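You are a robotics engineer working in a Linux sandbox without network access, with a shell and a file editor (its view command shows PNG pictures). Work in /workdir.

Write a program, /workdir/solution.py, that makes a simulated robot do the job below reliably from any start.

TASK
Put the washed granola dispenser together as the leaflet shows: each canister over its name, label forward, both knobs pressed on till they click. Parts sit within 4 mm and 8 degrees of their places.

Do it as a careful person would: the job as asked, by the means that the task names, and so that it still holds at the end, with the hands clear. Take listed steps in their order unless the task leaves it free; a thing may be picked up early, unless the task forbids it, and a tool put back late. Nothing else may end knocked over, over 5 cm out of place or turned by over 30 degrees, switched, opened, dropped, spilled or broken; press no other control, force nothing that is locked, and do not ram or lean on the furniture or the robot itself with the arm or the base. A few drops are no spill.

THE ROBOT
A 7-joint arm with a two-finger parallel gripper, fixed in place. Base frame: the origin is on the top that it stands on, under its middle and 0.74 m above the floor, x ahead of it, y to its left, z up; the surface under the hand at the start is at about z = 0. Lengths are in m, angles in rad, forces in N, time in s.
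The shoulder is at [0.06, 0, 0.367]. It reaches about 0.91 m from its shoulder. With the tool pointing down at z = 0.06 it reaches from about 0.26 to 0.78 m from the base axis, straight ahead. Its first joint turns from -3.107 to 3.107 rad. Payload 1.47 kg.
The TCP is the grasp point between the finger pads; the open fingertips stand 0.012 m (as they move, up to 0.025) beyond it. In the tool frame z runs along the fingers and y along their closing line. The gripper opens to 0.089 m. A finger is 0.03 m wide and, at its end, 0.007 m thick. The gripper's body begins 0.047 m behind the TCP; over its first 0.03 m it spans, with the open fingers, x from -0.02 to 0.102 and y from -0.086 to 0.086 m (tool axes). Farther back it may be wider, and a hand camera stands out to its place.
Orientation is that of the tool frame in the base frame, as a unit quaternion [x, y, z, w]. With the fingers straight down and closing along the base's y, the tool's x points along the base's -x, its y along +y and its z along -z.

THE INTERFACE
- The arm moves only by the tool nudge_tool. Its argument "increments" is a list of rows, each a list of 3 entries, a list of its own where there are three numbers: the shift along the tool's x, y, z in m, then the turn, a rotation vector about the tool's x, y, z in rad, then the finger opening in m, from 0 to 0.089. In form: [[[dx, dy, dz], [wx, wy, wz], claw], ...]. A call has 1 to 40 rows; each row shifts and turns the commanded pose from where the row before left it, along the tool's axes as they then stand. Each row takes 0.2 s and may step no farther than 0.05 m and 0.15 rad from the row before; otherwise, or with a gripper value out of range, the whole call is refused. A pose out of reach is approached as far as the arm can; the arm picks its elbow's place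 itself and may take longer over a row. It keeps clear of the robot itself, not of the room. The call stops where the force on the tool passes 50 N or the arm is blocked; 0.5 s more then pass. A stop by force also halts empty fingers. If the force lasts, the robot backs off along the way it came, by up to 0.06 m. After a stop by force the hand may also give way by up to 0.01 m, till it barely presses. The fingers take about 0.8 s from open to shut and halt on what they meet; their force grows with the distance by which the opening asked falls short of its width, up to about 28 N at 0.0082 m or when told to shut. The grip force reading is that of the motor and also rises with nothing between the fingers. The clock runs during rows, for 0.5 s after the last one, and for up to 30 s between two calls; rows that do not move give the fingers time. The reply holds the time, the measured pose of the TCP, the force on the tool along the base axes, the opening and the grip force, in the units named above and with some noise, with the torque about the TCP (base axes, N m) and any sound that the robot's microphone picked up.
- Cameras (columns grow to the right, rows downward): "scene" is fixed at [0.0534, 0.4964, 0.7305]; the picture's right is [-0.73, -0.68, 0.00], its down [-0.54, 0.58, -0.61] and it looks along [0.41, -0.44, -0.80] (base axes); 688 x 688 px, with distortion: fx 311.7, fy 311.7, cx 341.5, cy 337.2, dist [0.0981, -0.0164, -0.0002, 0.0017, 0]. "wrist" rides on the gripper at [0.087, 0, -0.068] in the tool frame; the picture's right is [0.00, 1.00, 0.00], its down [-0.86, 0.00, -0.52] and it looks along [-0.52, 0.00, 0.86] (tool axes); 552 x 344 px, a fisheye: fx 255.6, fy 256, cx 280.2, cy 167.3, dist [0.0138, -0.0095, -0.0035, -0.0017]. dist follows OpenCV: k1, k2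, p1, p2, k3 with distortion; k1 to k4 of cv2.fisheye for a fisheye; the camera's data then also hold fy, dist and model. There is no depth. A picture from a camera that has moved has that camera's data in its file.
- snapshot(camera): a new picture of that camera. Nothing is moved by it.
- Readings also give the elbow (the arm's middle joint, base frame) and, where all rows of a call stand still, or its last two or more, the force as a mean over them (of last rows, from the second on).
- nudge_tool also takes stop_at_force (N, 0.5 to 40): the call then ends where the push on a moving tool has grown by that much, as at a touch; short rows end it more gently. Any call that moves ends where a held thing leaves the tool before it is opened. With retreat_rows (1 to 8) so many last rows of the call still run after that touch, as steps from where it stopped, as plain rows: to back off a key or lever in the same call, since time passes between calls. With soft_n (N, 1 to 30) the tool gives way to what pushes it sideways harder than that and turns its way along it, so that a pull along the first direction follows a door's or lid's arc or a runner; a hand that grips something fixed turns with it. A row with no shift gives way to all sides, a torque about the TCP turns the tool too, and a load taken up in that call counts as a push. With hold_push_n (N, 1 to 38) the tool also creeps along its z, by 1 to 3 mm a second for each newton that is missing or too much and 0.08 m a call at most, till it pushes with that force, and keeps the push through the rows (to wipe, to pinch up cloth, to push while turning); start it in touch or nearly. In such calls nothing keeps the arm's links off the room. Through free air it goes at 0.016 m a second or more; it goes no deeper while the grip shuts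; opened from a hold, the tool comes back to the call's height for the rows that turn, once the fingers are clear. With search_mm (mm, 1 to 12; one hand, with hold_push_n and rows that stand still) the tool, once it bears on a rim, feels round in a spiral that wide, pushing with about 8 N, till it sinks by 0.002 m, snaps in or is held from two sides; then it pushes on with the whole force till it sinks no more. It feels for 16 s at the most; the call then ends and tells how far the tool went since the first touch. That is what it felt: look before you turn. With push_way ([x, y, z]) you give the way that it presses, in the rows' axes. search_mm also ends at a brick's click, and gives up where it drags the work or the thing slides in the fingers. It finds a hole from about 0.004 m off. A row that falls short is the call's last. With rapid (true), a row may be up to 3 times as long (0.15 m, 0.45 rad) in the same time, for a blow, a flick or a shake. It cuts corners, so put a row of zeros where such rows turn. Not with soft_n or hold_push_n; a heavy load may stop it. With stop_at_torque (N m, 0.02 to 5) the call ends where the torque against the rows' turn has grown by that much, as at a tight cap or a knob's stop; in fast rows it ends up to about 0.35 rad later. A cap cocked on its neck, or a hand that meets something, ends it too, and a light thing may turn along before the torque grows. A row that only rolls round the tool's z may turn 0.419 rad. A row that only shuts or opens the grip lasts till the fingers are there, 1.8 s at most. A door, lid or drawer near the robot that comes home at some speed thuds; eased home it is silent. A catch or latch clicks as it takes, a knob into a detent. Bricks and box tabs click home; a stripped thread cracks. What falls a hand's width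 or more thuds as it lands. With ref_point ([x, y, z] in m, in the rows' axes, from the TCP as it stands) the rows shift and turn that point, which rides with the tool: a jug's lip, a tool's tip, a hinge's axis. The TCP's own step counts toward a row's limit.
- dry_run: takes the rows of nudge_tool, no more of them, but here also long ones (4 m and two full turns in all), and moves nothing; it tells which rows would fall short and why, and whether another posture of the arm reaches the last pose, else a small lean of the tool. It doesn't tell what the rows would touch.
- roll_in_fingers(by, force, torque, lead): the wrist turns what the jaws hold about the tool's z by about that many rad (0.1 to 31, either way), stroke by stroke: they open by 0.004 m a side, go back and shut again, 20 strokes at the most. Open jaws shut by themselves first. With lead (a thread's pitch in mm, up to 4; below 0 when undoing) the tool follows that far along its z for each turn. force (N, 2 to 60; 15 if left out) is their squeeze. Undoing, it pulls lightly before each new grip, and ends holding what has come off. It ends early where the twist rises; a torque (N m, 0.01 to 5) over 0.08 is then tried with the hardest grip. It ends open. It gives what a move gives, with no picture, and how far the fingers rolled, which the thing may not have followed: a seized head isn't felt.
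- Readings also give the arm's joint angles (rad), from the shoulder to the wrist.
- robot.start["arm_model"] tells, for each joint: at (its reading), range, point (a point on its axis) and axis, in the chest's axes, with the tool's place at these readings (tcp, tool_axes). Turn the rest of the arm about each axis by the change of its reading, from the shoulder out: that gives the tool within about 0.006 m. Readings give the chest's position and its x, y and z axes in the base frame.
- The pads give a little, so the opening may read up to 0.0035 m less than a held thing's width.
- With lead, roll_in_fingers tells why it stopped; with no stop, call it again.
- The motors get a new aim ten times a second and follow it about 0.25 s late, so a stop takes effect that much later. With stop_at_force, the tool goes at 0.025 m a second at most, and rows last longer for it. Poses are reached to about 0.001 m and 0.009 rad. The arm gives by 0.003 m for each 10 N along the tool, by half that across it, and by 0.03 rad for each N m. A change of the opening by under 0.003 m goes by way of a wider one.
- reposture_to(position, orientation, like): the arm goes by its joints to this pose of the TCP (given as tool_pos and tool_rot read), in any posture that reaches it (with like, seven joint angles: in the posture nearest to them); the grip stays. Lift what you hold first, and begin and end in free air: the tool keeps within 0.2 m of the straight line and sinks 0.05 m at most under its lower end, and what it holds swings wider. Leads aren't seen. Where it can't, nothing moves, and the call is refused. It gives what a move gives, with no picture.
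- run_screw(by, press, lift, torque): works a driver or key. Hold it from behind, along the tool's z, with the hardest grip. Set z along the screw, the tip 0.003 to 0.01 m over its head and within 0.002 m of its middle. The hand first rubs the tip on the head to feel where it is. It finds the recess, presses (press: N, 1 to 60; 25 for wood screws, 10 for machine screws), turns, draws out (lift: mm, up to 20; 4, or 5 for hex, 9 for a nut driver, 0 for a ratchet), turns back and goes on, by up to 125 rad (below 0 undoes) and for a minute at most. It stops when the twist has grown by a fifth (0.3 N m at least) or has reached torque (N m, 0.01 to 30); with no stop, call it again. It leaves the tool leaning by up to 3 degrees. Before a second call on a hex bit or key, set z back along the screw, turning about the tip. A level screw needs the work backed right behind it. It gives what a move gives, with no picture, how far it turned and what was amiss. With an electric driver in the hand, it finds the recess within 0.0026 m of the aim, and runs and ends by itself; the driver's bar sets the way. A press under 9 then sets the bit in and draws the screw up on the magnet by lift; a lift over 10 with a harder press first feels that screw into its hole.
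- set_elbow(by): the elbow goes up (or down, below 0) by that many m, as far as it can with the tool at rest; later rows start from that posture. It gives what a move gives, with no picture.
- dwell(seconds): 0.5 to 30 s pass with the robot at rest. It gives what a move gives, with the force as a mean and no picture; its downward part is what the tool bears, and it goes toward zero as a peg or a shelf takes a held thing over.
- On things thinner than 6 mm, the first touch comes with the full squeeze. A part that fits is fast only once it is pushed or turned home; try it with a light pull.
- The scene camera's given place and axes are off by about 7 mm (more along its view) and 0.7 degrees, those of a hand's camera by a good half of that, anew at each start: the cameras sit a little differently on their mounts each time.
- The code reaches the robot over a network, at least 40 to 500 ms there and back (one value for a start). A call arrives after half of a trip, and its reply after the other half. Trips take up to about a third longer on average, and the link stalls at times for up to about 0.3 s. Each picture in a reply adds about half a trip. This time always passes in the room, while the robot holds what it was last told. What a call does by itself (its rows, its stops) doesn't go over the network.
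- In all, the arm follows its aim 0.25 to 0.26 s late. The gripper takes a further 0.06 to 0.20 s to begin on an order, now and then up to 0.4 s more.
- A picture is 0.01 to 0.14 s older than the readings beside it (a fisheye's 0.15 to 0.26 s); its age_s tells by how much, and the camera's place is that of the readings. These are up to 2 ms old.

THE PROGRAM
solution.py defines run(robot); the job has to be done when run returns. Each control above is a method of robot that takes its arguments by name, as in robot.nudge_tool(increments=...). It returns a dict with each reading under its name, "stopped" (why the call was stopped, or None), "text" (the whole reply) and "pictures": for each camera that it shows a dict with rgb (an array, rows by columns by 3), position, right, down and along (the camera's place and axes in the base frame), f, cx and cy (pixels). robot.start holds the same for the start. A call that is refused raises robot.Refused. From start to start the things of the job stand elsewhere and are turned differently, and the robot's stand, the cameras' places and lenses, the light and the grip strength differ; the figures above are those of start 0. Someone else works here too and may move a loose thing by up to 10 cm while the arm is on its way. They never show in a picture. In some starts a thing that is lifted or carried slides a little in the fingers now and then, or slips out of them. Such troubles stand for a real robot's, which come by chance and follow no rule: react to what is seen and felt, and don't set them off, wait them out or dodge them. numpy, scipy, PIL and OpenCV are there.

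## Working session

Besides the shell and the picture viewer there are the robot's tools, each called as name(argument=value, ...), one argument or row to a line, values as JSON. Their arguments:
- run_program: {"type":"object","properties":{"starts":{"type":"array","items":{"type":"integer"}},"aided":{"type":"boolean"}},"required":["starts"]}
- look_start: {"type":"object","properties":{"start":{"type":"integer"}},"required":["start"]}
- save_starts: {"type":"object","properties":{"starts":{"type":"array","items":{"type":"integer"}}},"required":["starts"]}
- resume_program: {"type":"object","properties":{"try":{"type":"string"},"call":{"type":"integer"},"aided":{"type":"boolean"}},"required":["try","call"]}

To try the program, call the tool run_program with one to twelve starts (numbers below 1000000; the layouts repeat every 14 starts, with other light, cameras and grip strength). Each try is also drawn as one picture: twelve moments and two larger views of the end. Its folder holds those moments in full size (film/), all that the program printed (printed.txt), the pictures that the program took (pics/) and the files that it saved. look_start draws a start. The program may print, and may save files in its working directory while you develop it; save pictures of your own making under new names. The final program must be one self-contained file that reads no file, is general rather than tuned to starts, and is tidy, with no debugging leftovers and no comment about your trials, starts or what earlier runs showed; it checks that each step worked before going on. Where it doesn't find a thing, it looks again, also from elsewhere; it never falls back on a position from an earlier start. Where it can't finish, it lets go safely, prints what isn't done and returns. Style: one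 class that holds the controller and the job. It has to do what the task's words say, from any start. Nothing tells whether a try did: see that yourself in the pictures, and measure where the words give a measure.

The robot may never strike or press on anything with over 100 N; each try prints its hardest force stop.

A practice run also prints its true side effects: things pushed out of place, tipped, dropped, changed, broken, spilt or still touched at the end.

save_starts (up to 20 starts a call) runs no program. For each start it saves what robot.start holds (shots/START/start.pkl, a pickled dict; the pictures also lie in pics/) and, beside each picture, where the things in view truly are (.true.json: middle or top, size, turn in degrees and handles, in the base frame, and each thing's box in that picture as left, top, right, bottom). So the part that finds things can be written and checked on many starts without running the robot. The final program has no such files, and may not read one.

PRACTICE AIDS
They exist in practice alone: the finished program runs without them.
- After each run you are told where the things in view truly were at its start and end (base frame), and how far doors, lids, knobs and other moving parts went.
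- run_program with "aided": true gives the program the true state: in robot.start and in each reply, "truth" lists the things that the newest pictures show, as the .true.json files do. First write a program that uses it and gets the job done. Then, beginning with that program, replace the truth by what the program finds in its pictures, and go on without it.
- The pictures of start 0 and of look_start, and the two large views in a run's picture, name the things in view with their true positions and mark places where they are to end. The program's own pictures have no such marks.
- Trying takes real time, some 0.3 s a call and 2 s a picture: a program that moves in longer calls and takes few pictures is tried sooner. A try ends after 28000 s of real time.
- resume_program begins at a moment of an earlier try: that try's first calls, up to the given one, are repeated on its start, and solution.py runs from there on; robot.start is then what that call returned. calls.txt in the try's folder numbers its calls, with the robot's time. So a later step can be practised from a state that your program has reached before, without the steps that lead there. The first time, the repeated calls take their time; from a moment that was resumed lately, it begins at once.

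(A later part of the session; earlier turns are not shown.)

```bash
cd /workdir; ls; ls dev; wc -l src/*.py; cat dev/mk.sh; cat dev/h5.py
```

```text
dev
log.txt
pics
runs
shots
solution.py
src
src_old
src_v1
src_v2
src_v3
src_v4
src_v5
src_v6
src_v7
start0
v
base.py
build.sh
cam.py
can_019_start34.pkl
can_019_start39.pkl
dims.json
dims.py
e1.py
e2.py
e3.py
e30.py
e31.py
e32.py
e33.py
e34.py
e35.py
e4.py
e40.py
e41.py
e42.py
e43.py
e44.py
e45.py
e46.py
e5.py
e6.py
e7.py
ed.py
f.sh
first.pkl
fit.py
h1.py
h2.py
h3.py
h4.py
h5.py
he.pkl
he2.pkl
he4.npy
iv.py
k1.txt
k2.txt
k3.py
k4.py
k5.py
k6.py
k7.py
k8.py
kin.out
kin.py
l1.py
l2.out
l2.py
lib.py
lib_old.py
m1.txt
m2.txt
mc.py
mc_0.pkl
mc_1.pkl
mc_10.pkl
mc_11.pkl
mc_12.pkl
mc_13.pkl
mc_2.pkl
mc_3.pkl
mc_4.pkl
mc_5.pkl
mc_6.pkl
mc_7.pkl
mc_8.pkl
mc_9.pkl
mk.sh
models.py
o0.txt
o1.txt
o2.txt
par4.pkl
pv.py
py
r1.py
s1.py
s2.py
s3.py
show.py
sm.py
sm.sh
st.py
sum.sh
t.py
t2.py
t3.py
t4.py
t5.py
t6.py
t7.py
t8.py
t9.py
truthlib.py
u1.py
u10.py
u2.pkl
u2.py
u3.py
u4.py
u5.py
u6.py
u7.py
u8.py
u9.py
v1.py
vt.py
w1.py
w2.py
w3.py
w4.py
w5.py
x1.py
x2.py
x3.py
x4.py
x5.py
x6.py
y1.py
y2.py
y3.py
y4.py
y5.py
   432 src/a_geometry.py
   624 src/b_vision.py
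  1052 src/c_job.py
  2108 total
#!/bin/bash
cd /workdir; bash dev/build.sh
if [ "$1" = final ]; then cat src/a_geometry.py src/b_vision.py src/c_job.py > solution.py; else cat src/a_geometry.py src/b_vision.py src/c_job.py dev/h5.py > solution.py; fi
python -c "import solution" && echo built


# ======================================================= dev harness
import pickle,sys,time,traceback,builtins
LOG=open('log.txt','a',buffering=1)
def log(*a): builtins.print(*[np.round(x,3) if isinstance(x,(np.ndarray,float,np.floating)) else x for x in a],file=LOG)
np.set_printoptions(suppress=True,linewidth=200)
KIND={'black spout':'spout','wheel housing':'housing','paddle wheel':'wheel','ribbed knob':'knob','granola canister':'canister','muesli canister':'canister','canister lid':'lid','dispenser stand':'stand','leaflet':'leaflet'}
CENTRE=dict(spout=[0,0,.019],housing=[0,0,.025],wheel=[0,-.01,0],knob=[0,0,.0105],canister=[0,0,.0675],lid=[0,0,.0155],stand=[0,0,.08],leaflet=[0,.0965,.133])
def print(*a):
    log('PRINT',*a)
    if not a[0].startswith('Setback'): builtins.print(*a)
CAP=1500
CHAOS={}
UNTIL=None
class Proxy:
    def __init__(s,r): s.r=r; s.start=r.start; s.Refused=r.Refused; s.n=0; s.truth=r.start.get('truth') or []; s.calls=open('calls2.txt','a',buffering=1)
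    def __getattr__(s,name):
        def call(**k):
            s.n+=1
            if s.n>CAP: raise KeyError('call cap')
            try: r=getattr(s.r,name)(**k)
            except s.Refused as e: log('   REFUSED',s.n,name,str(e)[:200]); raise
            if name=='snapshot': s.truth=r.get('truth') or []
            else:
                ex=[l[:90] for l in r['text'].split('\n') if not re.match(r'(t|tool_pos|tool_rot|force|ft_torque|opening|grasp_force|joint angles|elbow|joints allow.*|stopped in.*|chest.*):',l)]
                fr=sys._getframe(1); who=[]
                while fr and len(who)<5:
                    if fr.f_code.co_name not in ('<genexpr>','<listcomp>','send','wrapper'): who.append(fr.f_code.co_name)
                    fr=fr.f_back
                line=[s.n,name,len(k.get('increments',[])),k.get('stop_at_force'),'/'.join(who),'t',r['t'],r['tool_pos'],'F',r['force'],'op',r['opening'],r['grasp_force'],r['stopped'],ex]
                builtins.print(*line,r['joint angles'],file=s.calls)
                if r['stopped'] or 'heard' in r['text']: log('   STOP',*[str(x)[:110] for x in line])
            return r
        return call
class Dev(Assembler):
    n=0
    def __init__(s,robot): super().__init__(Proxy(robot)); s.seen_truth={}; s.dropped=Counter(); s.dice=np.random.default_rng(int(robot.start['pictures']['wrist']['rgb'].sum()))
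    def dump(s):
        th=[dict(kind=t.kind,pose=t.pose,moves=t.moves,redness=getattr(t,'redness',0),fit=[k for k,v in s.fitted.items() if v is t],held=t is s.held,
                 **({'in_hand':t.in_hand,'as_gripped':t.in_hand,'site':[i for i,x in enumerate(GRIP_SITES[t.kind]) if x is t.site][0]} if t is s.held else {})) for t in s.things]
        return dict(things=th,table=s.table and s.table.pose,mount_error=s.mount_error,red_side=s.red_side,opening=s.opening,unexplored=s.unexplored_height,reading={k:v for k,v in s.reading.items() if k not in('pictures','truth')})
    def look(s):
        s.heed(s.robot.dwell(seconds=0.5))
        pic=s.robot.snapshot(camera='wrist')['pictures']['wrist']
        fr=sys._getframe(1); who=[]
        while fr and len(who)<2:
            if fr.f_code.co_name not in ('<listcomp>','look_at','<lambda>') and (not who or who[-1]!=fr.f_code.co_name): who.append(fr.f_code.co_name)
            fr=fr.f_back
        s.tag='p%03d_%s'%(s.n,who[0]); s.n+=1
        rec=dict(pic={k:v for k,v in pic.items() if k!='rgb'},png=cv2.imencode('.png',pic['rgb'])[1].tobytes(),tool=s.tool,opening=s.reading['opening'],truth=s.robot.truth,tag=who,state=s.dump(),joints=s.joints,call=s.robot.n)
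        pickle.dump(rec,open(s.tag+'.pkl','wb'))
        for t in s.robot.truth: s.seen_truth[t['name'],tuple(np.round(t['centre'],2))]=t
        return make_view(pic,s.tool,s.reading['opening'],s.mount_error)
    def err(s,kind,P,frame=None,truth=None):
        c=transform(P,CENTRE[kind]); T=[t for t in truth or s.robot.truth if KIND.get(t['name'])==kind]
        if not T: return 'no truth'
        t=min(T,key=lambda t:np.linalg.norm(t['centre']-c)); d=1000*(c-t['centre'])
        if frame is not None: d=d@frame[:3,:3]
        m=360/SYMMETRY[kind]; dy=(np.degrees(yaw_of(P))-t['yaw']+m/2)%m-m/2
        return 'err %s yaw %.1f tilt %.0f/%s'%(np.round(d,1),dy,np.degrees(np.arccos(np.clip(P[2,2],-1,1))),t['tilt'])
    def report(s):
        for t in s.things: log('  ',t.kind,t.pose[:3,3],'like',likeness(t),t.seen,s.err(t.kind,t.pose,truth=list(s.seen_truth.values())),round(getattr(t,'redness',0),2))
    def survey(s):
        t0=time.process_time(); super().survey()
        log('SURVEY t',s.reading['t'],'cpu',time.process_time()-t0,'pics',s.n,'mount',1000*s.mount_error[:3,3],1000*turn_of(s.mount_error),'red',s.red_side,'missing',s.missing())
        log('  table',transform(inverse(s.stand.pose),s.table.pose[:3,3]),np.degrees(yaw_of(inverse(s.stand.pose)@s.table.pose)),likeness(s.table)); s.report()
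    def search(s):
        t0=time.process_time(); s.seen_truth={}; log('SEARCH',s.missing(),s.lost_at); super().search(); log('  searched cpu',time.process_time()-t0,'missing',s.missing()); s.report()
    def check_find(s,t,v):
        l=likeness(t); super().check_find(t,v); log('  ',s.tag,'check',t.kind,t.pose[:3,3],l,t.seen,any(x is t for x in s.things),s.err(t.kind,t.pose,truth=list(s.seen_truth.values())),*s.last)
    def follow_part(s,t):
        r=super().follow_part(t); log('  ',s.tag,'follow',t.kind,r is not None and 1000*np.linalg.norm(transform(r,t.pose[:3,3])-t.pose[:3,3]),s.err(t.kind,t.pose),'like',*s.last); return r
    def follow_stand(s,v):
        b=s.stand.pose; super().follow_stand(v)
        if b is not s.stand.pose: log('  ',s.tag,'STAND MOVED',1000*(s.stand.pose-b)[:3,3],s.err('stand',s.stand.pose))
    def fits_in_hand(s,views):
        r=super().fits_in_hand(views); T=views[0].tool if len(views)==1 else s.tool; B=T@inverse(views[0].tool)
        log('  ',s.tag,'hand',len(views),*['%s %.2f %s'%(n,likeness(f),s.err(f.kind,B@f.pose,T).split(' yaw')[0]) for n,f in zip(('steady','slid'),r)],'shift',np.round(1000*(inverse(T)@B@r[1].pose-s.held.in_hand)[:3,3],1),'turn',np.round(np.degrees(gap_between(r[0].pose,r[1].pose)[1]),1)); return r
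    def fit_on_stand(s,t,side,views):
        r=super().fit_on_stand(t,side,views); d,a=misfit(t.kind,r.pose,s.seat(t.kind,side))
        log('  ',s.tag,'seated',t.kind,d<0.004 and a<0.1 and likeness(r)>0.8,'misfit',1000*d,np.degrees(a),s.err(t.kind,r.pose,s.stand.pose),'like',likeness(r),len(views)); return r
    def take(s,t,plan):
        log('TAKE',t.kind,t.pose[:3,3],'cost',plan.cost,'lean',int(np.degrees(np.arccos(min(1,-plan.empty.path[0][2,2])))),'t',s.reading['t'],'call',s.robot.n,'cpu',int(time.process_time())); super().take(t,plan); log('   gripped',s.reading['opening'])
    def push_out(s,t):
        log('PUSH',t.kind,t.pose[:3,3]); super().push_out(t); log('PRINT Setback pushed to',s.lost_at[-1])
    def search_dispenser(s,kind):
        super().search_dispenser(kind); t=s.things[-1]; log('PRINT Setback ondisp',s.tag,likeness(t),s.err(t.kind,t.pose))
    def put_down(s): log('PUT',s.held.kind); super().put_down()
    def insert(s,side):
        kind=s.held.kind
        if CHAOS.get(kind) and s.dropped[kind]<CHAOS.get('most',1) and s.dice.random()<CHAOS[kind]:
            s.dropped[kind]+=1; plan=s.plan_fit(kind,side,s.held.in_hand,s.held.site); route=s.route_to(plan.joints); u=s.dice.uniform(-0.25,1.15)
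            if u<0: s.move(shifted(s.tool,-Z*s.dice.uniform(0,0.06)),0.004,touch=4)
            else:
                k=min(u,0.9999)*(len(route)-1); i=int(k); q=route[i]+(k-i)*(route[i+1]-route[i]); s.travel(route[:i+1]+[q],forward(s.arm,q)[0][0])
            log('PRINT CHAOS',kind,round(u,2),round(s.tool[2,3],2))
            s.robot.nudge_tool(increments=[[[0,0,0],[0,0,0],s.held.site.width+s.dice.choice([0.002,0.008])]]*4); s.grip(0)
        return super().insert(side)
    def press_knob(s,kind,goal,way):
        r=super().press_knob(kind,goal,way); log('   press',kind,r,'left',1000*(s.tool-goal)[:3,3]@way,'clicked',s.clicked); return r
    def press_home(s,kind,goal,way):
        r=super().press_home(kind,goal,way); log('   press',kind,r,'left',1000*(s.tool-goal)[:3,3]@way,'clicked',s.clicked); return r
    def route_to(s,g):
        t0=time.process_time(); r=super().route_to(g)
        if time.process_time()-t0>3 or r is None: log('   route',r and len(r),time.process_time()-t0)
        return r
    def advance(s):
        log('ADV',s.robot.n)
        if s.open_places()[0][0]==UNTIL: raise KeyError('until')
        pickle.dump(s.dump(),open('s%04d.pkl'%s.robot.n,'wb')); s.last=()
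        return super().advance()
_refine=refine; RECENT=[]
def refine(views,things,*a,**k):
    r=_refine(views,things,*a,**k); k.get('reaches',1) and RECENT.append(things[0]); return r
Dev.last=property(lambda s:[[(round(float(likeness(t)),2),t.seen) for t in RECENT[:4]],RECENT.clear() or ''],lambda s,v:RECENT.clear())
_look=Dev.look
Dev.look=lambda s:(RECENT.clear(),_look(s))[1]
def run(robot):
    d=Dev(robot)
    try: d.run()
    except Exception: log(traceback.format_exc()); builtins.print(traceback.format_exc()[-40:])
    log('END t',d.reading['t'],'cpu',time.process_time(),'pics',d.n,'calls',d.robot.n)
```

```bash
cd /workdir; cat src/a_geometry.py
```

```text
"""Assembles the granola dispenser: spouts, housings, wheels, knobs, canisters, lids."""
import re
from collections import Counter
from contextlib import contextmanager
from functools import cache
from itertools import product
from types import SimpleNamespace

import cv2
import numpy as np
from scipy.ndimage import gaussian_filter1d
from scipy.optimize import least_squares
from scipy.sparse.csgraph import dijkstra
from scipy.spatial import ConvexHull
from scipy.spatial.transform import Rotation

MM = 0.001
X, Y, Z = np.eye(3)


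# ---------------------------------------------------------------- poses (4 x 4 matrices)

def pose(position=(0, 0, 0), turn=(0, 0, 0)):
    """A pose from a position and a rotation vector."""
    matrix = np.eye(4)
    matrix[:3, :3] = Rotation.from_rotvec(np.array(turn, float)).as_matrix()
    matrix[:3, 3] = position
    return matrix


def pose_from_axes(position, x, y, z):
    matrix = np.eye(4)
    matrix[:3] = np.column_stack([x, y, z, position])
    return matrix


def shifted(matrix, shift):
    """The pose (or poses) moved along the base axes."""
    moved = np.array(matrix)
    moved[..., :3, 3] += shift
    return moved


def inverse(matrix):
    return np.linalg.inv(matrix)


def transform(matrix, points):
    return np.asarray(points) @ matrix[:3, :3].T + matrix[:3, 3]


def transform_each(matrices, points):
    """The same points at each of many poses."""
    return points @ matrices[:, :3, :3].transpose(0, 2, 1) + matrices[:, None, :3, 3]


def turn_of(matrix):
    return Rotation.from_matrix(matrix[..., :3, :3]).as_rotvec()


def yaw_of(matrix):
    return np.arctan2(matrix[1, 0], matrix[0, 0])


def gap_between(first, second):
    """Distance and angle between two poses."""
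    change = inverse(first) @ second
    return np.linalg.norm(change[:3, 3]), np.linalg.norm(turn_of(change))


def unit(vectors):
    vectors = np.asarray(vectors, float)
    return vectors / (np.linalg.norm(vectors, axis=-1, keepdims=True) + 1e-12)


def wrapped(angles):
    return (angles + np.pi) % (2 * np.pi) - np.pi


def generators_of(twists):
    """Twists (shift, turn) as 4 x 4 matrices."""
    generators = np.zeros(np.shape(twists)[:-1] + (4, 4))
    generators[..., :3, 3] = twists[..., :3]
    generators[..., :3, :3] = np.cross(np.eye(3), twists[..., None, 3:])
    return generators


def spins(count):
    return [pose(turn=Z * 2 * np.pi * k / count) for k in range(count)]


def boxes(*limits):
    """Boxes given as (x0, x1, y0, y1, z0, z1) in mm, as low and high corners in m."""
    spans = np.sort(np.array(limits, float).reshape(-1, 3, 2), axis=2)
    return spans.transpose(0, 2, 1) * MM


def box_points(solids, spacing):
    """Points on the faces of boxes."""
    points = []
    for low, high in solids:
        ticks = [np.linspace(a, b, int(np.ceil((b - a) / spacing)) + 1) for a, b in zip(low, high)]
        grid = np.array(list(product(*ticks)))
        points.append(grid[(np.isclose(grid, low) | np.isclose(grid, high)).any(axis=1)])
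    return np.concatenate(points)


def distance_to_boxes(points, place, solids):
    """Signed distance from points to the nearest of some boxes that stand at a pose."""
    x, y, z = np.moveaxis((points - place[:3, 3]) @ place[:3, :3], -1, 0)
    nearest = np.full(points.shape[:-1], np.inf)
    for low, high in solids:
        out = [np.abs(along - (a + b) / 2) - (b - a) / 2 for along, a, b in zip((x, y, z), low, high)]
        inside = np.minimum(np.maximum(np.maximum(out[0], out[1]), out[2]), 0)
        nearest = np.minimum(nearest, np.sqrt(sum(np.maximum(side, 0) ** 2 for side in out)) + inside)
    return nearest


# ---------------------------------------------------------------- the robot's shape

FULL_OPENING = 0.089
PEDESTAL = boxes((-141, 141, -132, 216, 62, 101), (-115, 115, -75, 155, 0, 62), (-160, -60, 120, 220, 0, 1200))
BASE_COLUMN_RADIUS = 0.07


def fingertip_reach(opening):
    """How far the fingertips stand beyond the TCP."""
    return np.interp(opening, [0.02, 0.036, 0.058, 0.07, 0.089], [0.025, 0.0245, 0.0216, 0.0188, 0.0123])


def finger_boxes(opening):
    half, tip = opening / 2 / MM, fingertip_reach(opening) / MM
    return boxes(*[limits for s in (-1, 1) for limits in (
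        (-15, 15, s * half, s * (half + 7), tip - 10, tip),
        (-15, 15, s * half, s * (half + 11.5), tip - 45, tip - 10))])


def palm_boxes(opening):
    """The gripper behind its fingers: linkages, body, the box on its back and the camera."""
    half, tip = opening / 2 / MM, fingertip_reach(opening) / MM
    knuckle = np.interp(half, [0, 12, 29, 45], [52, 63, 75, 86])
    return boxes(*[limits for s in (-1, 1) for limits in (
        (-14, 14, s * max(half - 8, 0), s * (half + 24), tip - 62, tip - 45),
        (-9, 9, s * 20, s * knuckle, -85, tip - 60))],
        (-25, 25, -51, 51, -90, -46), (-35, 35, -48, 48, -150, -90), (-58, -30, -18, 18, -120, -78),
        (72, 106, -15, 15, -100, -62), (35, 75, -8, 8, -128, -90))


@cache
def hand_points(opening):
    """Points that cover the palm, and points that cover the fingers."""
    return box_points(palm_boxes(opening), 0.025), box_points(finger_boxes(opening), 0.015)


# ---------------------------------------------------------------- the parts
# A part's origin is the middle of its foot as it lies on the table, its front is -y.
# A wheel's origin is the middle of its vanes, and its long shaft end points to the front.

CUP_X, CUP_Y, CUP_RIM = 0.072, -0.0018, 0.135
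TABLE_HALF_X, TABLE_HALF_Y = 0.65, 0.348
STEPS = ("spout", "housing", "wheel", "knob", "canister", "lid")

HULLS = {
    "pedestal": PEDESTAL,
    "stand": boxes((-145, 145, -74, 74, 0, 14), (-106, -38, -36, 32, 86, 135), (38, 106, -36, 32, 86, 135),
                   (-88, -56, 29, 45, 120, 160), (56, 88, 29, 45, 120, 160),
                   (-100, 100, 32, 53, 104, 123), (-18, 18, 35, 67, 0, 123)),
    "leaflet": boxes((-210, 210, 0, 193, 0, 70), (-210, 210, 35, 180, 70, 140),
                     (-210, 210, 72, 168, 140, 205), (-210, 210, 107, 156, 205, 268)),
    "spout": boxes((-29, 29, -29, 29, 20, 38), (-21, 21, -21, 21, 0, 20)),
    "housing": boxes((-29, 29, -29, 29, 0, 50)),
    "wheel": boxes((-22, 22, -24, 24, -19.5, 19.5), (-4, 4, -50, 30, -4, 4)),
    "knob": boxes((-17, 17, -17, 17, 0, 21)),
    "canister": boxes((-52, 52, -52, 52, 30, 135), (-36, 36, -36, 36, 0, 30)),
    "lid": boxes((-52, 52, -52, 52, 0, 12), (-12, 12, -12, 12, 12, 31)),
}
SYMMETRY = {"table": 2, "stand": 1, "leaflet": 1,
            "spout": 4, "housing": 2, "wheel": 1, "knob": 24, "canister": 1, "lid": 4}

HULL_POINTS = {kind: box_points(hull, 0.015) for kind, hull in HULLS.items() if kind != "pedestal"}
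HULL_CORNERS = {kind: box_points(hull, 2) for kind, hull in HULLS.items()}
OPEN_ROOM = 0.03

# Where each part ends, from the middle of its cup, and the part whose place it follows.
SEATS = {
    "spout": pose((0, 0, 0.0867)),
    "housing": pose((0, 0, 0.125)),
    "wheel": pose((0, 0, 0.15)),
    "knob": pose((0, -0.035, 0.15), X * np.pi / 2),
    "canister": pose((0, 0, 0.164)),
    "lid": pose((0, 0, 0.292)),
}
SUPPORTS = {"wheel": "housing", "knob": "housing", "canister": "housing", "lid": "canister"}
# How much nearer a wheel's shaft is to the tab at the cup's back than its vanes are to the housing's wall.
SHAFT_LEAD = 0.0005
# How far from its seat a part is measured in the fingers, and from where it feels its way in.
HOVER = {"spout": 0.055, "housing": 0.06, "wheel": 0.075, "knob": 0.055, "canister": 0.06, "lid": 0.05}
ENTRY = {"spout": 0.006, "housing": 0.016, "wheel": 0.05, "knob": 0.021, "canister": 0.016, "lid": 0.013}
# How far short of its seat a part is already guided by it.
LAST_BIT = {"spout": 0.002, "housing": 0.004, "wheel": 0.006, "canister": 0.004, "lid": 0.003}
# The table in front of the stand, which the hand sweeps when it brings a knob.
KNOB_ROOM = boxes((-170, 170, -330, 0, -10, 10))
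# How much wider than a part the fingers are when they come to it, and when they leave it on the stand.
SLACK, RELEASE = 0.024, 0.013
# How far to the side a part is tried, in turn, when it meets the rim of its seat.
PROBES = (0.0, 0.0012, -0.0012)
WHEEL_PROBES = (0.0012, -0.0014, 0.0024, -0.0026)
# How far from upright the hand may be when it pushes a part, which may lie under the cups.
PUSH_SLANTS = (0, 0.4, 0.8, 1.05, 1.25, 1.35)


def nearest_twin(kind, place, like):
    """Of the poses that a part's symmetry makes the same, the one most like another pose."""
    return min((place @ spin for spin in spins(SYMMETRY[kind])), key=lambda twin: gap_between(twin, like)[1])


def misfit(kind, place, seat):
    """Distance and angle between a part and its seat; wheels and knobs may stand at any turn."""
    distance, angle = gap_between(nearest_twin(kind, place, seat), seat)
    axis = {"wheel": 1, "knob": 2}.get(kind)
    return distance, angle if axis is None else np.arccos(np.clip(place[:3, axis] @ seat[:3, axis], -1, 1))


def is_seated(thing, seat):
    distance, angle = misfit(thing.kind, thing.pose, seat)
    return distance < 0.0036 and angle < 0.1


def room_between(first, second):
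    """The gap between two things; below 0 if they overlap."""
    return min(distance_to_boxes(transform(a.pose, HULL_POINTS[a.kind]), b.pose, HULLS[b.kind]).min()
               for a, b in ((first, second), (second, first)))


def without(things, *gone):
    return [thing for thing in things if not any(thing is other for other in gone)]


# ---------------------------------------------------------------- grasps

APPROACHES = np.radians(np.arange(-176, 180, 8))
PAD_SHIFTS, PAD_DEPTHS = np.arange(-30, 31, 2) * MM, np.arange(-12, 41) * MM
CAMERA_IN_TOOL = np.array([0.087, 0, -0.068])


def patch(*rectangles):
    """Points that fill rectangles (x0, x1, z0, z1) in mm, in the plane y = 0."""
    return box_points(boxes(*[(x0, x1, 0, 0, z0, z1) for x0, x1, z0, z1 in rectangles]), 0.002)


def inside_pad(distance, enough):
    """The worth of a point at a distance from the pad's edge: the farther in, the safer the hold."""
    return np.interp(distance, [0, 0.001, enough], [0, 0.35, 1])


def grip_site(kind, heading, centre, width, faces, barred=(), floors=(), cost=0.0, roll=0.0):
    """A place where the fingers can pinch a part, with the worth of each approach, shift and depth.

    Its frame lies at `centre` in the part's, turned by `heading`; the fingers close along its y on
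    `faces` and keep out of `barred`. On the stand they stay over `floors` (normal, height). A part
    that is gripped with a `roll` about the frame's x is fitted with that roll undone. In mm and degrees."""
    level = pose(np.array(centre) * MM, Z * np.radians(heading))
    frame = level @ pose(turn=X * np.radians(roll))
    unroll = level @ inverse(frame)
    face, bars = (patch(*spans) - Z * centre[2] * MM if spans else np.zeros((0, 3)) for spans in (faces, barred))
    outline = transform(inverse(frame), box_points(HULLS[kind], 0.006))
    weight = np.exp(-0.5 * (np.linalg.norm(face, axis=1) / 0.016) ** 2)
    z = np.column_stack([np.sin(APPROACHES), 0 * APPROACHES, -np.cos(APPROACHES)])
    x, worth = np.cross(Y, z), []
    for across, along in zip(x, z):
        aside, behind = zip(*[(np.abs(points @ across - PAD_SHIFTS[:, None]), PAD_DEPTHS[:, None] - points @ along)
                              for points in (face, bars, outline)])
        cover = inside_pad(0.015 - aside[0], 0.01) * weight @ inside_pad(behind[0], 0.018).T
        blocked = (1.0 * (aside[1] < 0.0165) @ (behind[1] > -0.0015).T
                   + 1.0 * (aside[2] < 0.018) @ (behind[2] > 0.036).T + (behind[2] > 0.058).any(axis=1))
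        worth.append(cover * (blocked == 0))
    worth = np.array(worth) * (1 - 5 * np.abs(PAD_SHIFTS)[:, None] - 4 * np.maximum(PAD_DEPTHS - 0.018, 0))
    return SimpleNamespace(frame=frame, width=width * MM, x=x, z=z, worth=worth / worth.max(), cost=cost,
                           unroll=unroll, on_rim=len(barred) > 1,
                           floors=[np.array([*normal, -height * MM]) @ unroll for normal, height in floors])


def between(inner, outer, low, high):
    """Two rectangles, one on each side of the middle."""
    return [(-outer, -inner, low, high), (inner, outer, low, high)]


NOT_FOR_FITTING = [(Z, 1000)]
GRIP_SITES = {
    "spout": [grip_site("spout", 0, (0, 0, 33), 58, [(-26, 26, 28.5, 38.4)], floors=[(Z, 23)]),
              grip_site("spout", 0, (0, 26.6, 33), 4.5, [(-24, 24, 28.5, 38.4)],
                        between(23, 31, 20, 38.4) + [(-31, 31, 20, 25)], [(Z, 23)], cost=2.5)],
    "housing": [grip_site("housing", 90, (0, 0, 33), 58, [(-29, 29, 0, 50)], floors=[(Z, 17)]),
                grip_site("housing", 0, (0, 0, 33), 58, between(8, 29, 0, 50), floors=[(Z, 37)], cost=0.5),
                grip_site("housing", 90, (27.5, 0, 40), 3, [(-26, 26, 0, 50)], between(25, 31, 0, 50), [(Z, 17)], cost=1),
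                grip_site("housing", 0, (0, 27.5, 40), 3, between(7, 26, 0, 50), between(25, 31, 0, 50), [(Z, 37)], cost=1.5)],
    "wheel": [grip_site("wheel", 90, (0, -33, 0), 8, [(-16, 7, 0, 0)], [(8, 58, -22, 22)], [(-Y, 33.5), (Z, -18)],
                        cost=abs(roll) / 40, roll=roll) for roll in (0, -18, 18, -34, 34, -50, 50)]
    + [grip_site("wheel", 90, (0, 0, 0), 44, [(-22, 22, 0, 0)], floors=NOT_FOR_FITTING, cost=0.5),
       grip_site("wheel", 0, (0, 0, 13), 48, between(5, 11, 9, 19), [(-4, 4, -4, 4)], NOT_FOR_FITTING, cost=1)],
    "knob": [grip_site("knob", 0, (0, 0, 10), 35, [(0, 0, 2, 18)], floors=[(Z, 2)])],
    "canister": [grip_site("canister", 90 * k, (x, y, 118), 3, [(-42, 42, 70, 135)], between(44, 54, 60, 135))
                 for k, (x, y) in enumerate(((0, 51), (51, 0), (0, -51), (-51, 0)))]
    + [grip_site("canister", 90 * k, (0, 0, 6), 64, [(-31, 31, 0, 12)], [(-52, 52, 19, 70)], NOT_FOR_FITTING)
       for k in (0, 1)],
    "lid": [grip_site("lid", heading, (0, 0, 21), 23.5, [(0, 0, 12, 29)], [(-75, 75, 0, 12.5)])
            for heading in (0, 22.5, 45, 67.5)],
}


def level_under(place, height=0.0):
    """The plane just over a level surface, in the frame of a part at a pose."""
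    return place[2] - (0, 0, 0, height + 0.002)


def grasps_at(site, floors):
    """The best grasp (the tool's pose in the part's frame, cost) for each approach that stays over some planes."""
    worth = site.worth
    for floor in floors:
        normal, offset = (floor @ site.frame)[:3], (floor @ site.frame)[3]
        across, along = (site.x @ normal)[:, None, None], (site.z @ normal)[:, None, None]
        lowest = (offset + across * PAD_SHIFTS[:, None] + along * PAD_DEPTHS - 0.015 * np.abs(across)
                  - 0.045 * np.maximum(along, 0) - abs(normal[1]) * (site.width + SLACK + 0.014) / 2)
        worth = np.where((lowest > -1e-4) & (along < 0.45), worth, 0)
    found = []
    for x, z, values in zip(site.x, site.z, worth):
        shift, depth = np.unravel_index(values.argmax(), values.shape)
        tcp = x * PAD_SHIFTS[shift] + z * (PAD_DEPTHS[depth] - fingertip_reach(site.width))
        for flip in (1, -1) if values.max() > 0.04 else ():
            found.append((site.frame @ pose_from_axes(tcp, flip * x, flip * Y, z),
                          site.cost + 3 * (1 - values.max()) ** 2))
    return found


def way_out(tools, rise, way, length):
    """For each tool pose, a path that rises a little, goes along a way and, if that is long, up."""
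    paths = np.repeat(tools[:, None], 5, axis=1)
    paths[:, 1:, :3, 3] += 0.006 * rise[..., None, :] + length * way[..., None, :] * np.array([[0], [0.5], [1], [1]])
    paths[:, 4, 2, 3] += 2 * max(length - 0.04, 0)
    return paths


def downward_turns(slants, rolls):
    """Turns that point z down, aslant by each of some angles from eight sides, with that angle."""
    return [(bearing @ pose(turn=X * (np.pi + slant)) @ roll, slant)
            for slant in slants for bearing, roll in product(spins(8 if slant else 1), spins(rolls))]


def fitting_cost(kind, grasp):
    """How ill a grasp suits the fitting: the hand should stand upright and the camera see the part."""
    lean = np.arccos(np.clip(-grasp[2, 2], -1, 1))
    overhead = unit(transform(grasp, CAMERA_IN_TOOL) - Z * HULLS[kind][..., 2].max() / 2)[2]
    if kind == "knob":
        return 2 * (1 - overhead)
    if kind == "wheel":
        return 2 * (lean - 0.15) ** 2 + (8 if grasp[1, 0] < 0 else 0)
    return 1.5 * lean ** 2 + 4 * max(0.5 - overhead, 0)


# ---------------------------------------------------------------- the arm's kinematics

def arm_from(start):
    model = start["arm_model"]
    chest = pose_from_axes(start["chest position"], *start["chest axes"])
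    points, axes = transform(chest, model["point"]), unit(np.array(model["axis"]) @ chest[:3, :3].T)
    return SimpleNamespace(
        at=np.array(model["at"]), limits=np.array(model["range"]), points=points, axes=axes,
        screws=generators_of(np.hstack([np.cross(points, axes), axes])),
        tool=chest @ pose_from_axes(model["tcp"], *model["tool_axes"]))


def forward(arm, joints):
    """Tool poses, joint points and joint axes for rows of joint angles."""
    angles = (np.atleast_2d(joints) - arm.at)[..., None, None]
    chain = np.eye(4) + np.sin(angles) * arm.screws + (1 - np.cos(angles)) * (arm.screws @ arm.screws)
    for k in range(1, 7):
        chain[:, k] = chain[:, k - 1] @ chain[:, k]
    points, axes = ((chain[..., :3, :3] @ vectors[..., None])[..., 0] for vectors in (arm.points, arm.axes))
    return chain[:, 6] @ arm.tool, points + chain[..., :3, 3], axes


def solve_joints(arm, targets, seeds=None, rounds=30):
    """Joint angles for tool poses, with the elbow on top, and whether each pose is reached."""
    if seeds is None:
        wrist = targets[:, :3, 3] - 0.25 * targets[:, :3, 2] - arm.points[0]
        seeds = np.tile([0, 0.2, 0, 1.7, 0, 1.2, 0], (len(targets), 1))
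        seeds[:, 0] = np.arctan2(wrist[:, 1], wrist[:, 0])
        rest = inverse(forward(arm, seeds)[0]) @ targets
        seeds[:, 6] = np.arctan2(rest[:, 1, 0] - rest[:, 0, 1], rest[:, 0, 0] + rest[:, 1, 1])
    joints = np.array(seeds, float)
    for _ in range(rounds):
        tools, points, axes = forward(arm, joints)
        turn = targets[:, :3, :3] @ tools[:, :3, :3].transpose(0, 2, 1)
        axis = turn[:, [2, 0, 1], [1, 2, 0]] - turn[:, [1, 2, 0], [2, 0, 1]]
        angle = np.arctan2(np.linalg.norm(axis, axis=1), turn.trace(axis1=1, axis2=2) - 1)
        error = np.hstack([targets[:, :3, 3] - tools[:, :3, 3], 0.3 * angle[:, None] * unit(axis)])
        if np.abs(error).max() < 1e-4:
            break
        jacobian = np.concatenate([np.cross(axes, tools[:, None, :3, 3] - points), 0.3 * axes], axis=2)
        jacobian[:, 2] = 0
        normal = jacobian.transpose(0, 2, 1) @ jacobian + 1e-4 * np.eye(6)
        step = (jacobian @ np.linalg.solve(normal, error[..., None]))[..., 0]
        joints += step * np.minimum(1, 0.3 / (np.abs(step).max(axis=1, keepdims=True) + 1e-9))
        joints[:, 3] = np.maximum(joints[:, 3], 0.45)
    joints[:, 6] = wrapped(joints[:, 6])
    return joints, (np.linalg.norm(error, axis=1) < 0.001) & (joint_room(arm, joints).min(axis=1) > 0.07)


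def joint_room(arm, joints):
    return np.minimum(joints - arm.limits[:, 0], arm.limits[:, 1] - joints)


def posture_cost(arm, joints):
    """High near joint limits, with the arm stretched or with the wrist straight."""
    room = joint_room(arm, joints)
    return (4 * (np.maximum(0.5 - room, 0) ** 2).sum(axis=1) + 4 * np.maximum(0.9 - joints[:, 3], 0) ** 2
            + 3 * np.maximum(0.5 - np.abs(joints[:, 5]), 0) ** 2 + 0.1 * joints[:, 4] ** 2)


def arm_spheres(arm, joints):
    """Centres and radii of spheres that cover the arm from the elbow to the flange."""
    tools, points, axes = forward(arm, joints)
    elbow, wrist = points[:, 3], points[:, 5]
    hinge, forearm, bend = axes[:, 3], axes[:, 4], axes[:, 5]
    spheres = [(elbow + side * hinge, 0.062) for side in (-0.09, -0.02, 0.04)]
    spheres += [(wrist - back * forearm + side * hinge, radius)
                for back, side, radius in ((0.3, -0.075, 0.065), (0.25, -0.045, 0.06), (0.2, -0.015, 0.055))]
    spheres += [(wrist - back * forearm + side * bend, radius) for back, side, radius in (
        (0.15, 0, 0.05), (0.1, -0.008, 0.048), (0.05, -0.018, 0.048), (0, -0.022, 0.048), (0, 0.032, 0.05))]
    spheres += [(tools[:, :3, 3] - back * tools[:, :3, 2], 0.047) for back in (0.265, 0.22, 0.17)]
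    centres, radii = zip(*spheres)
    return np.stack(centres, 1), np.array(radii)
```

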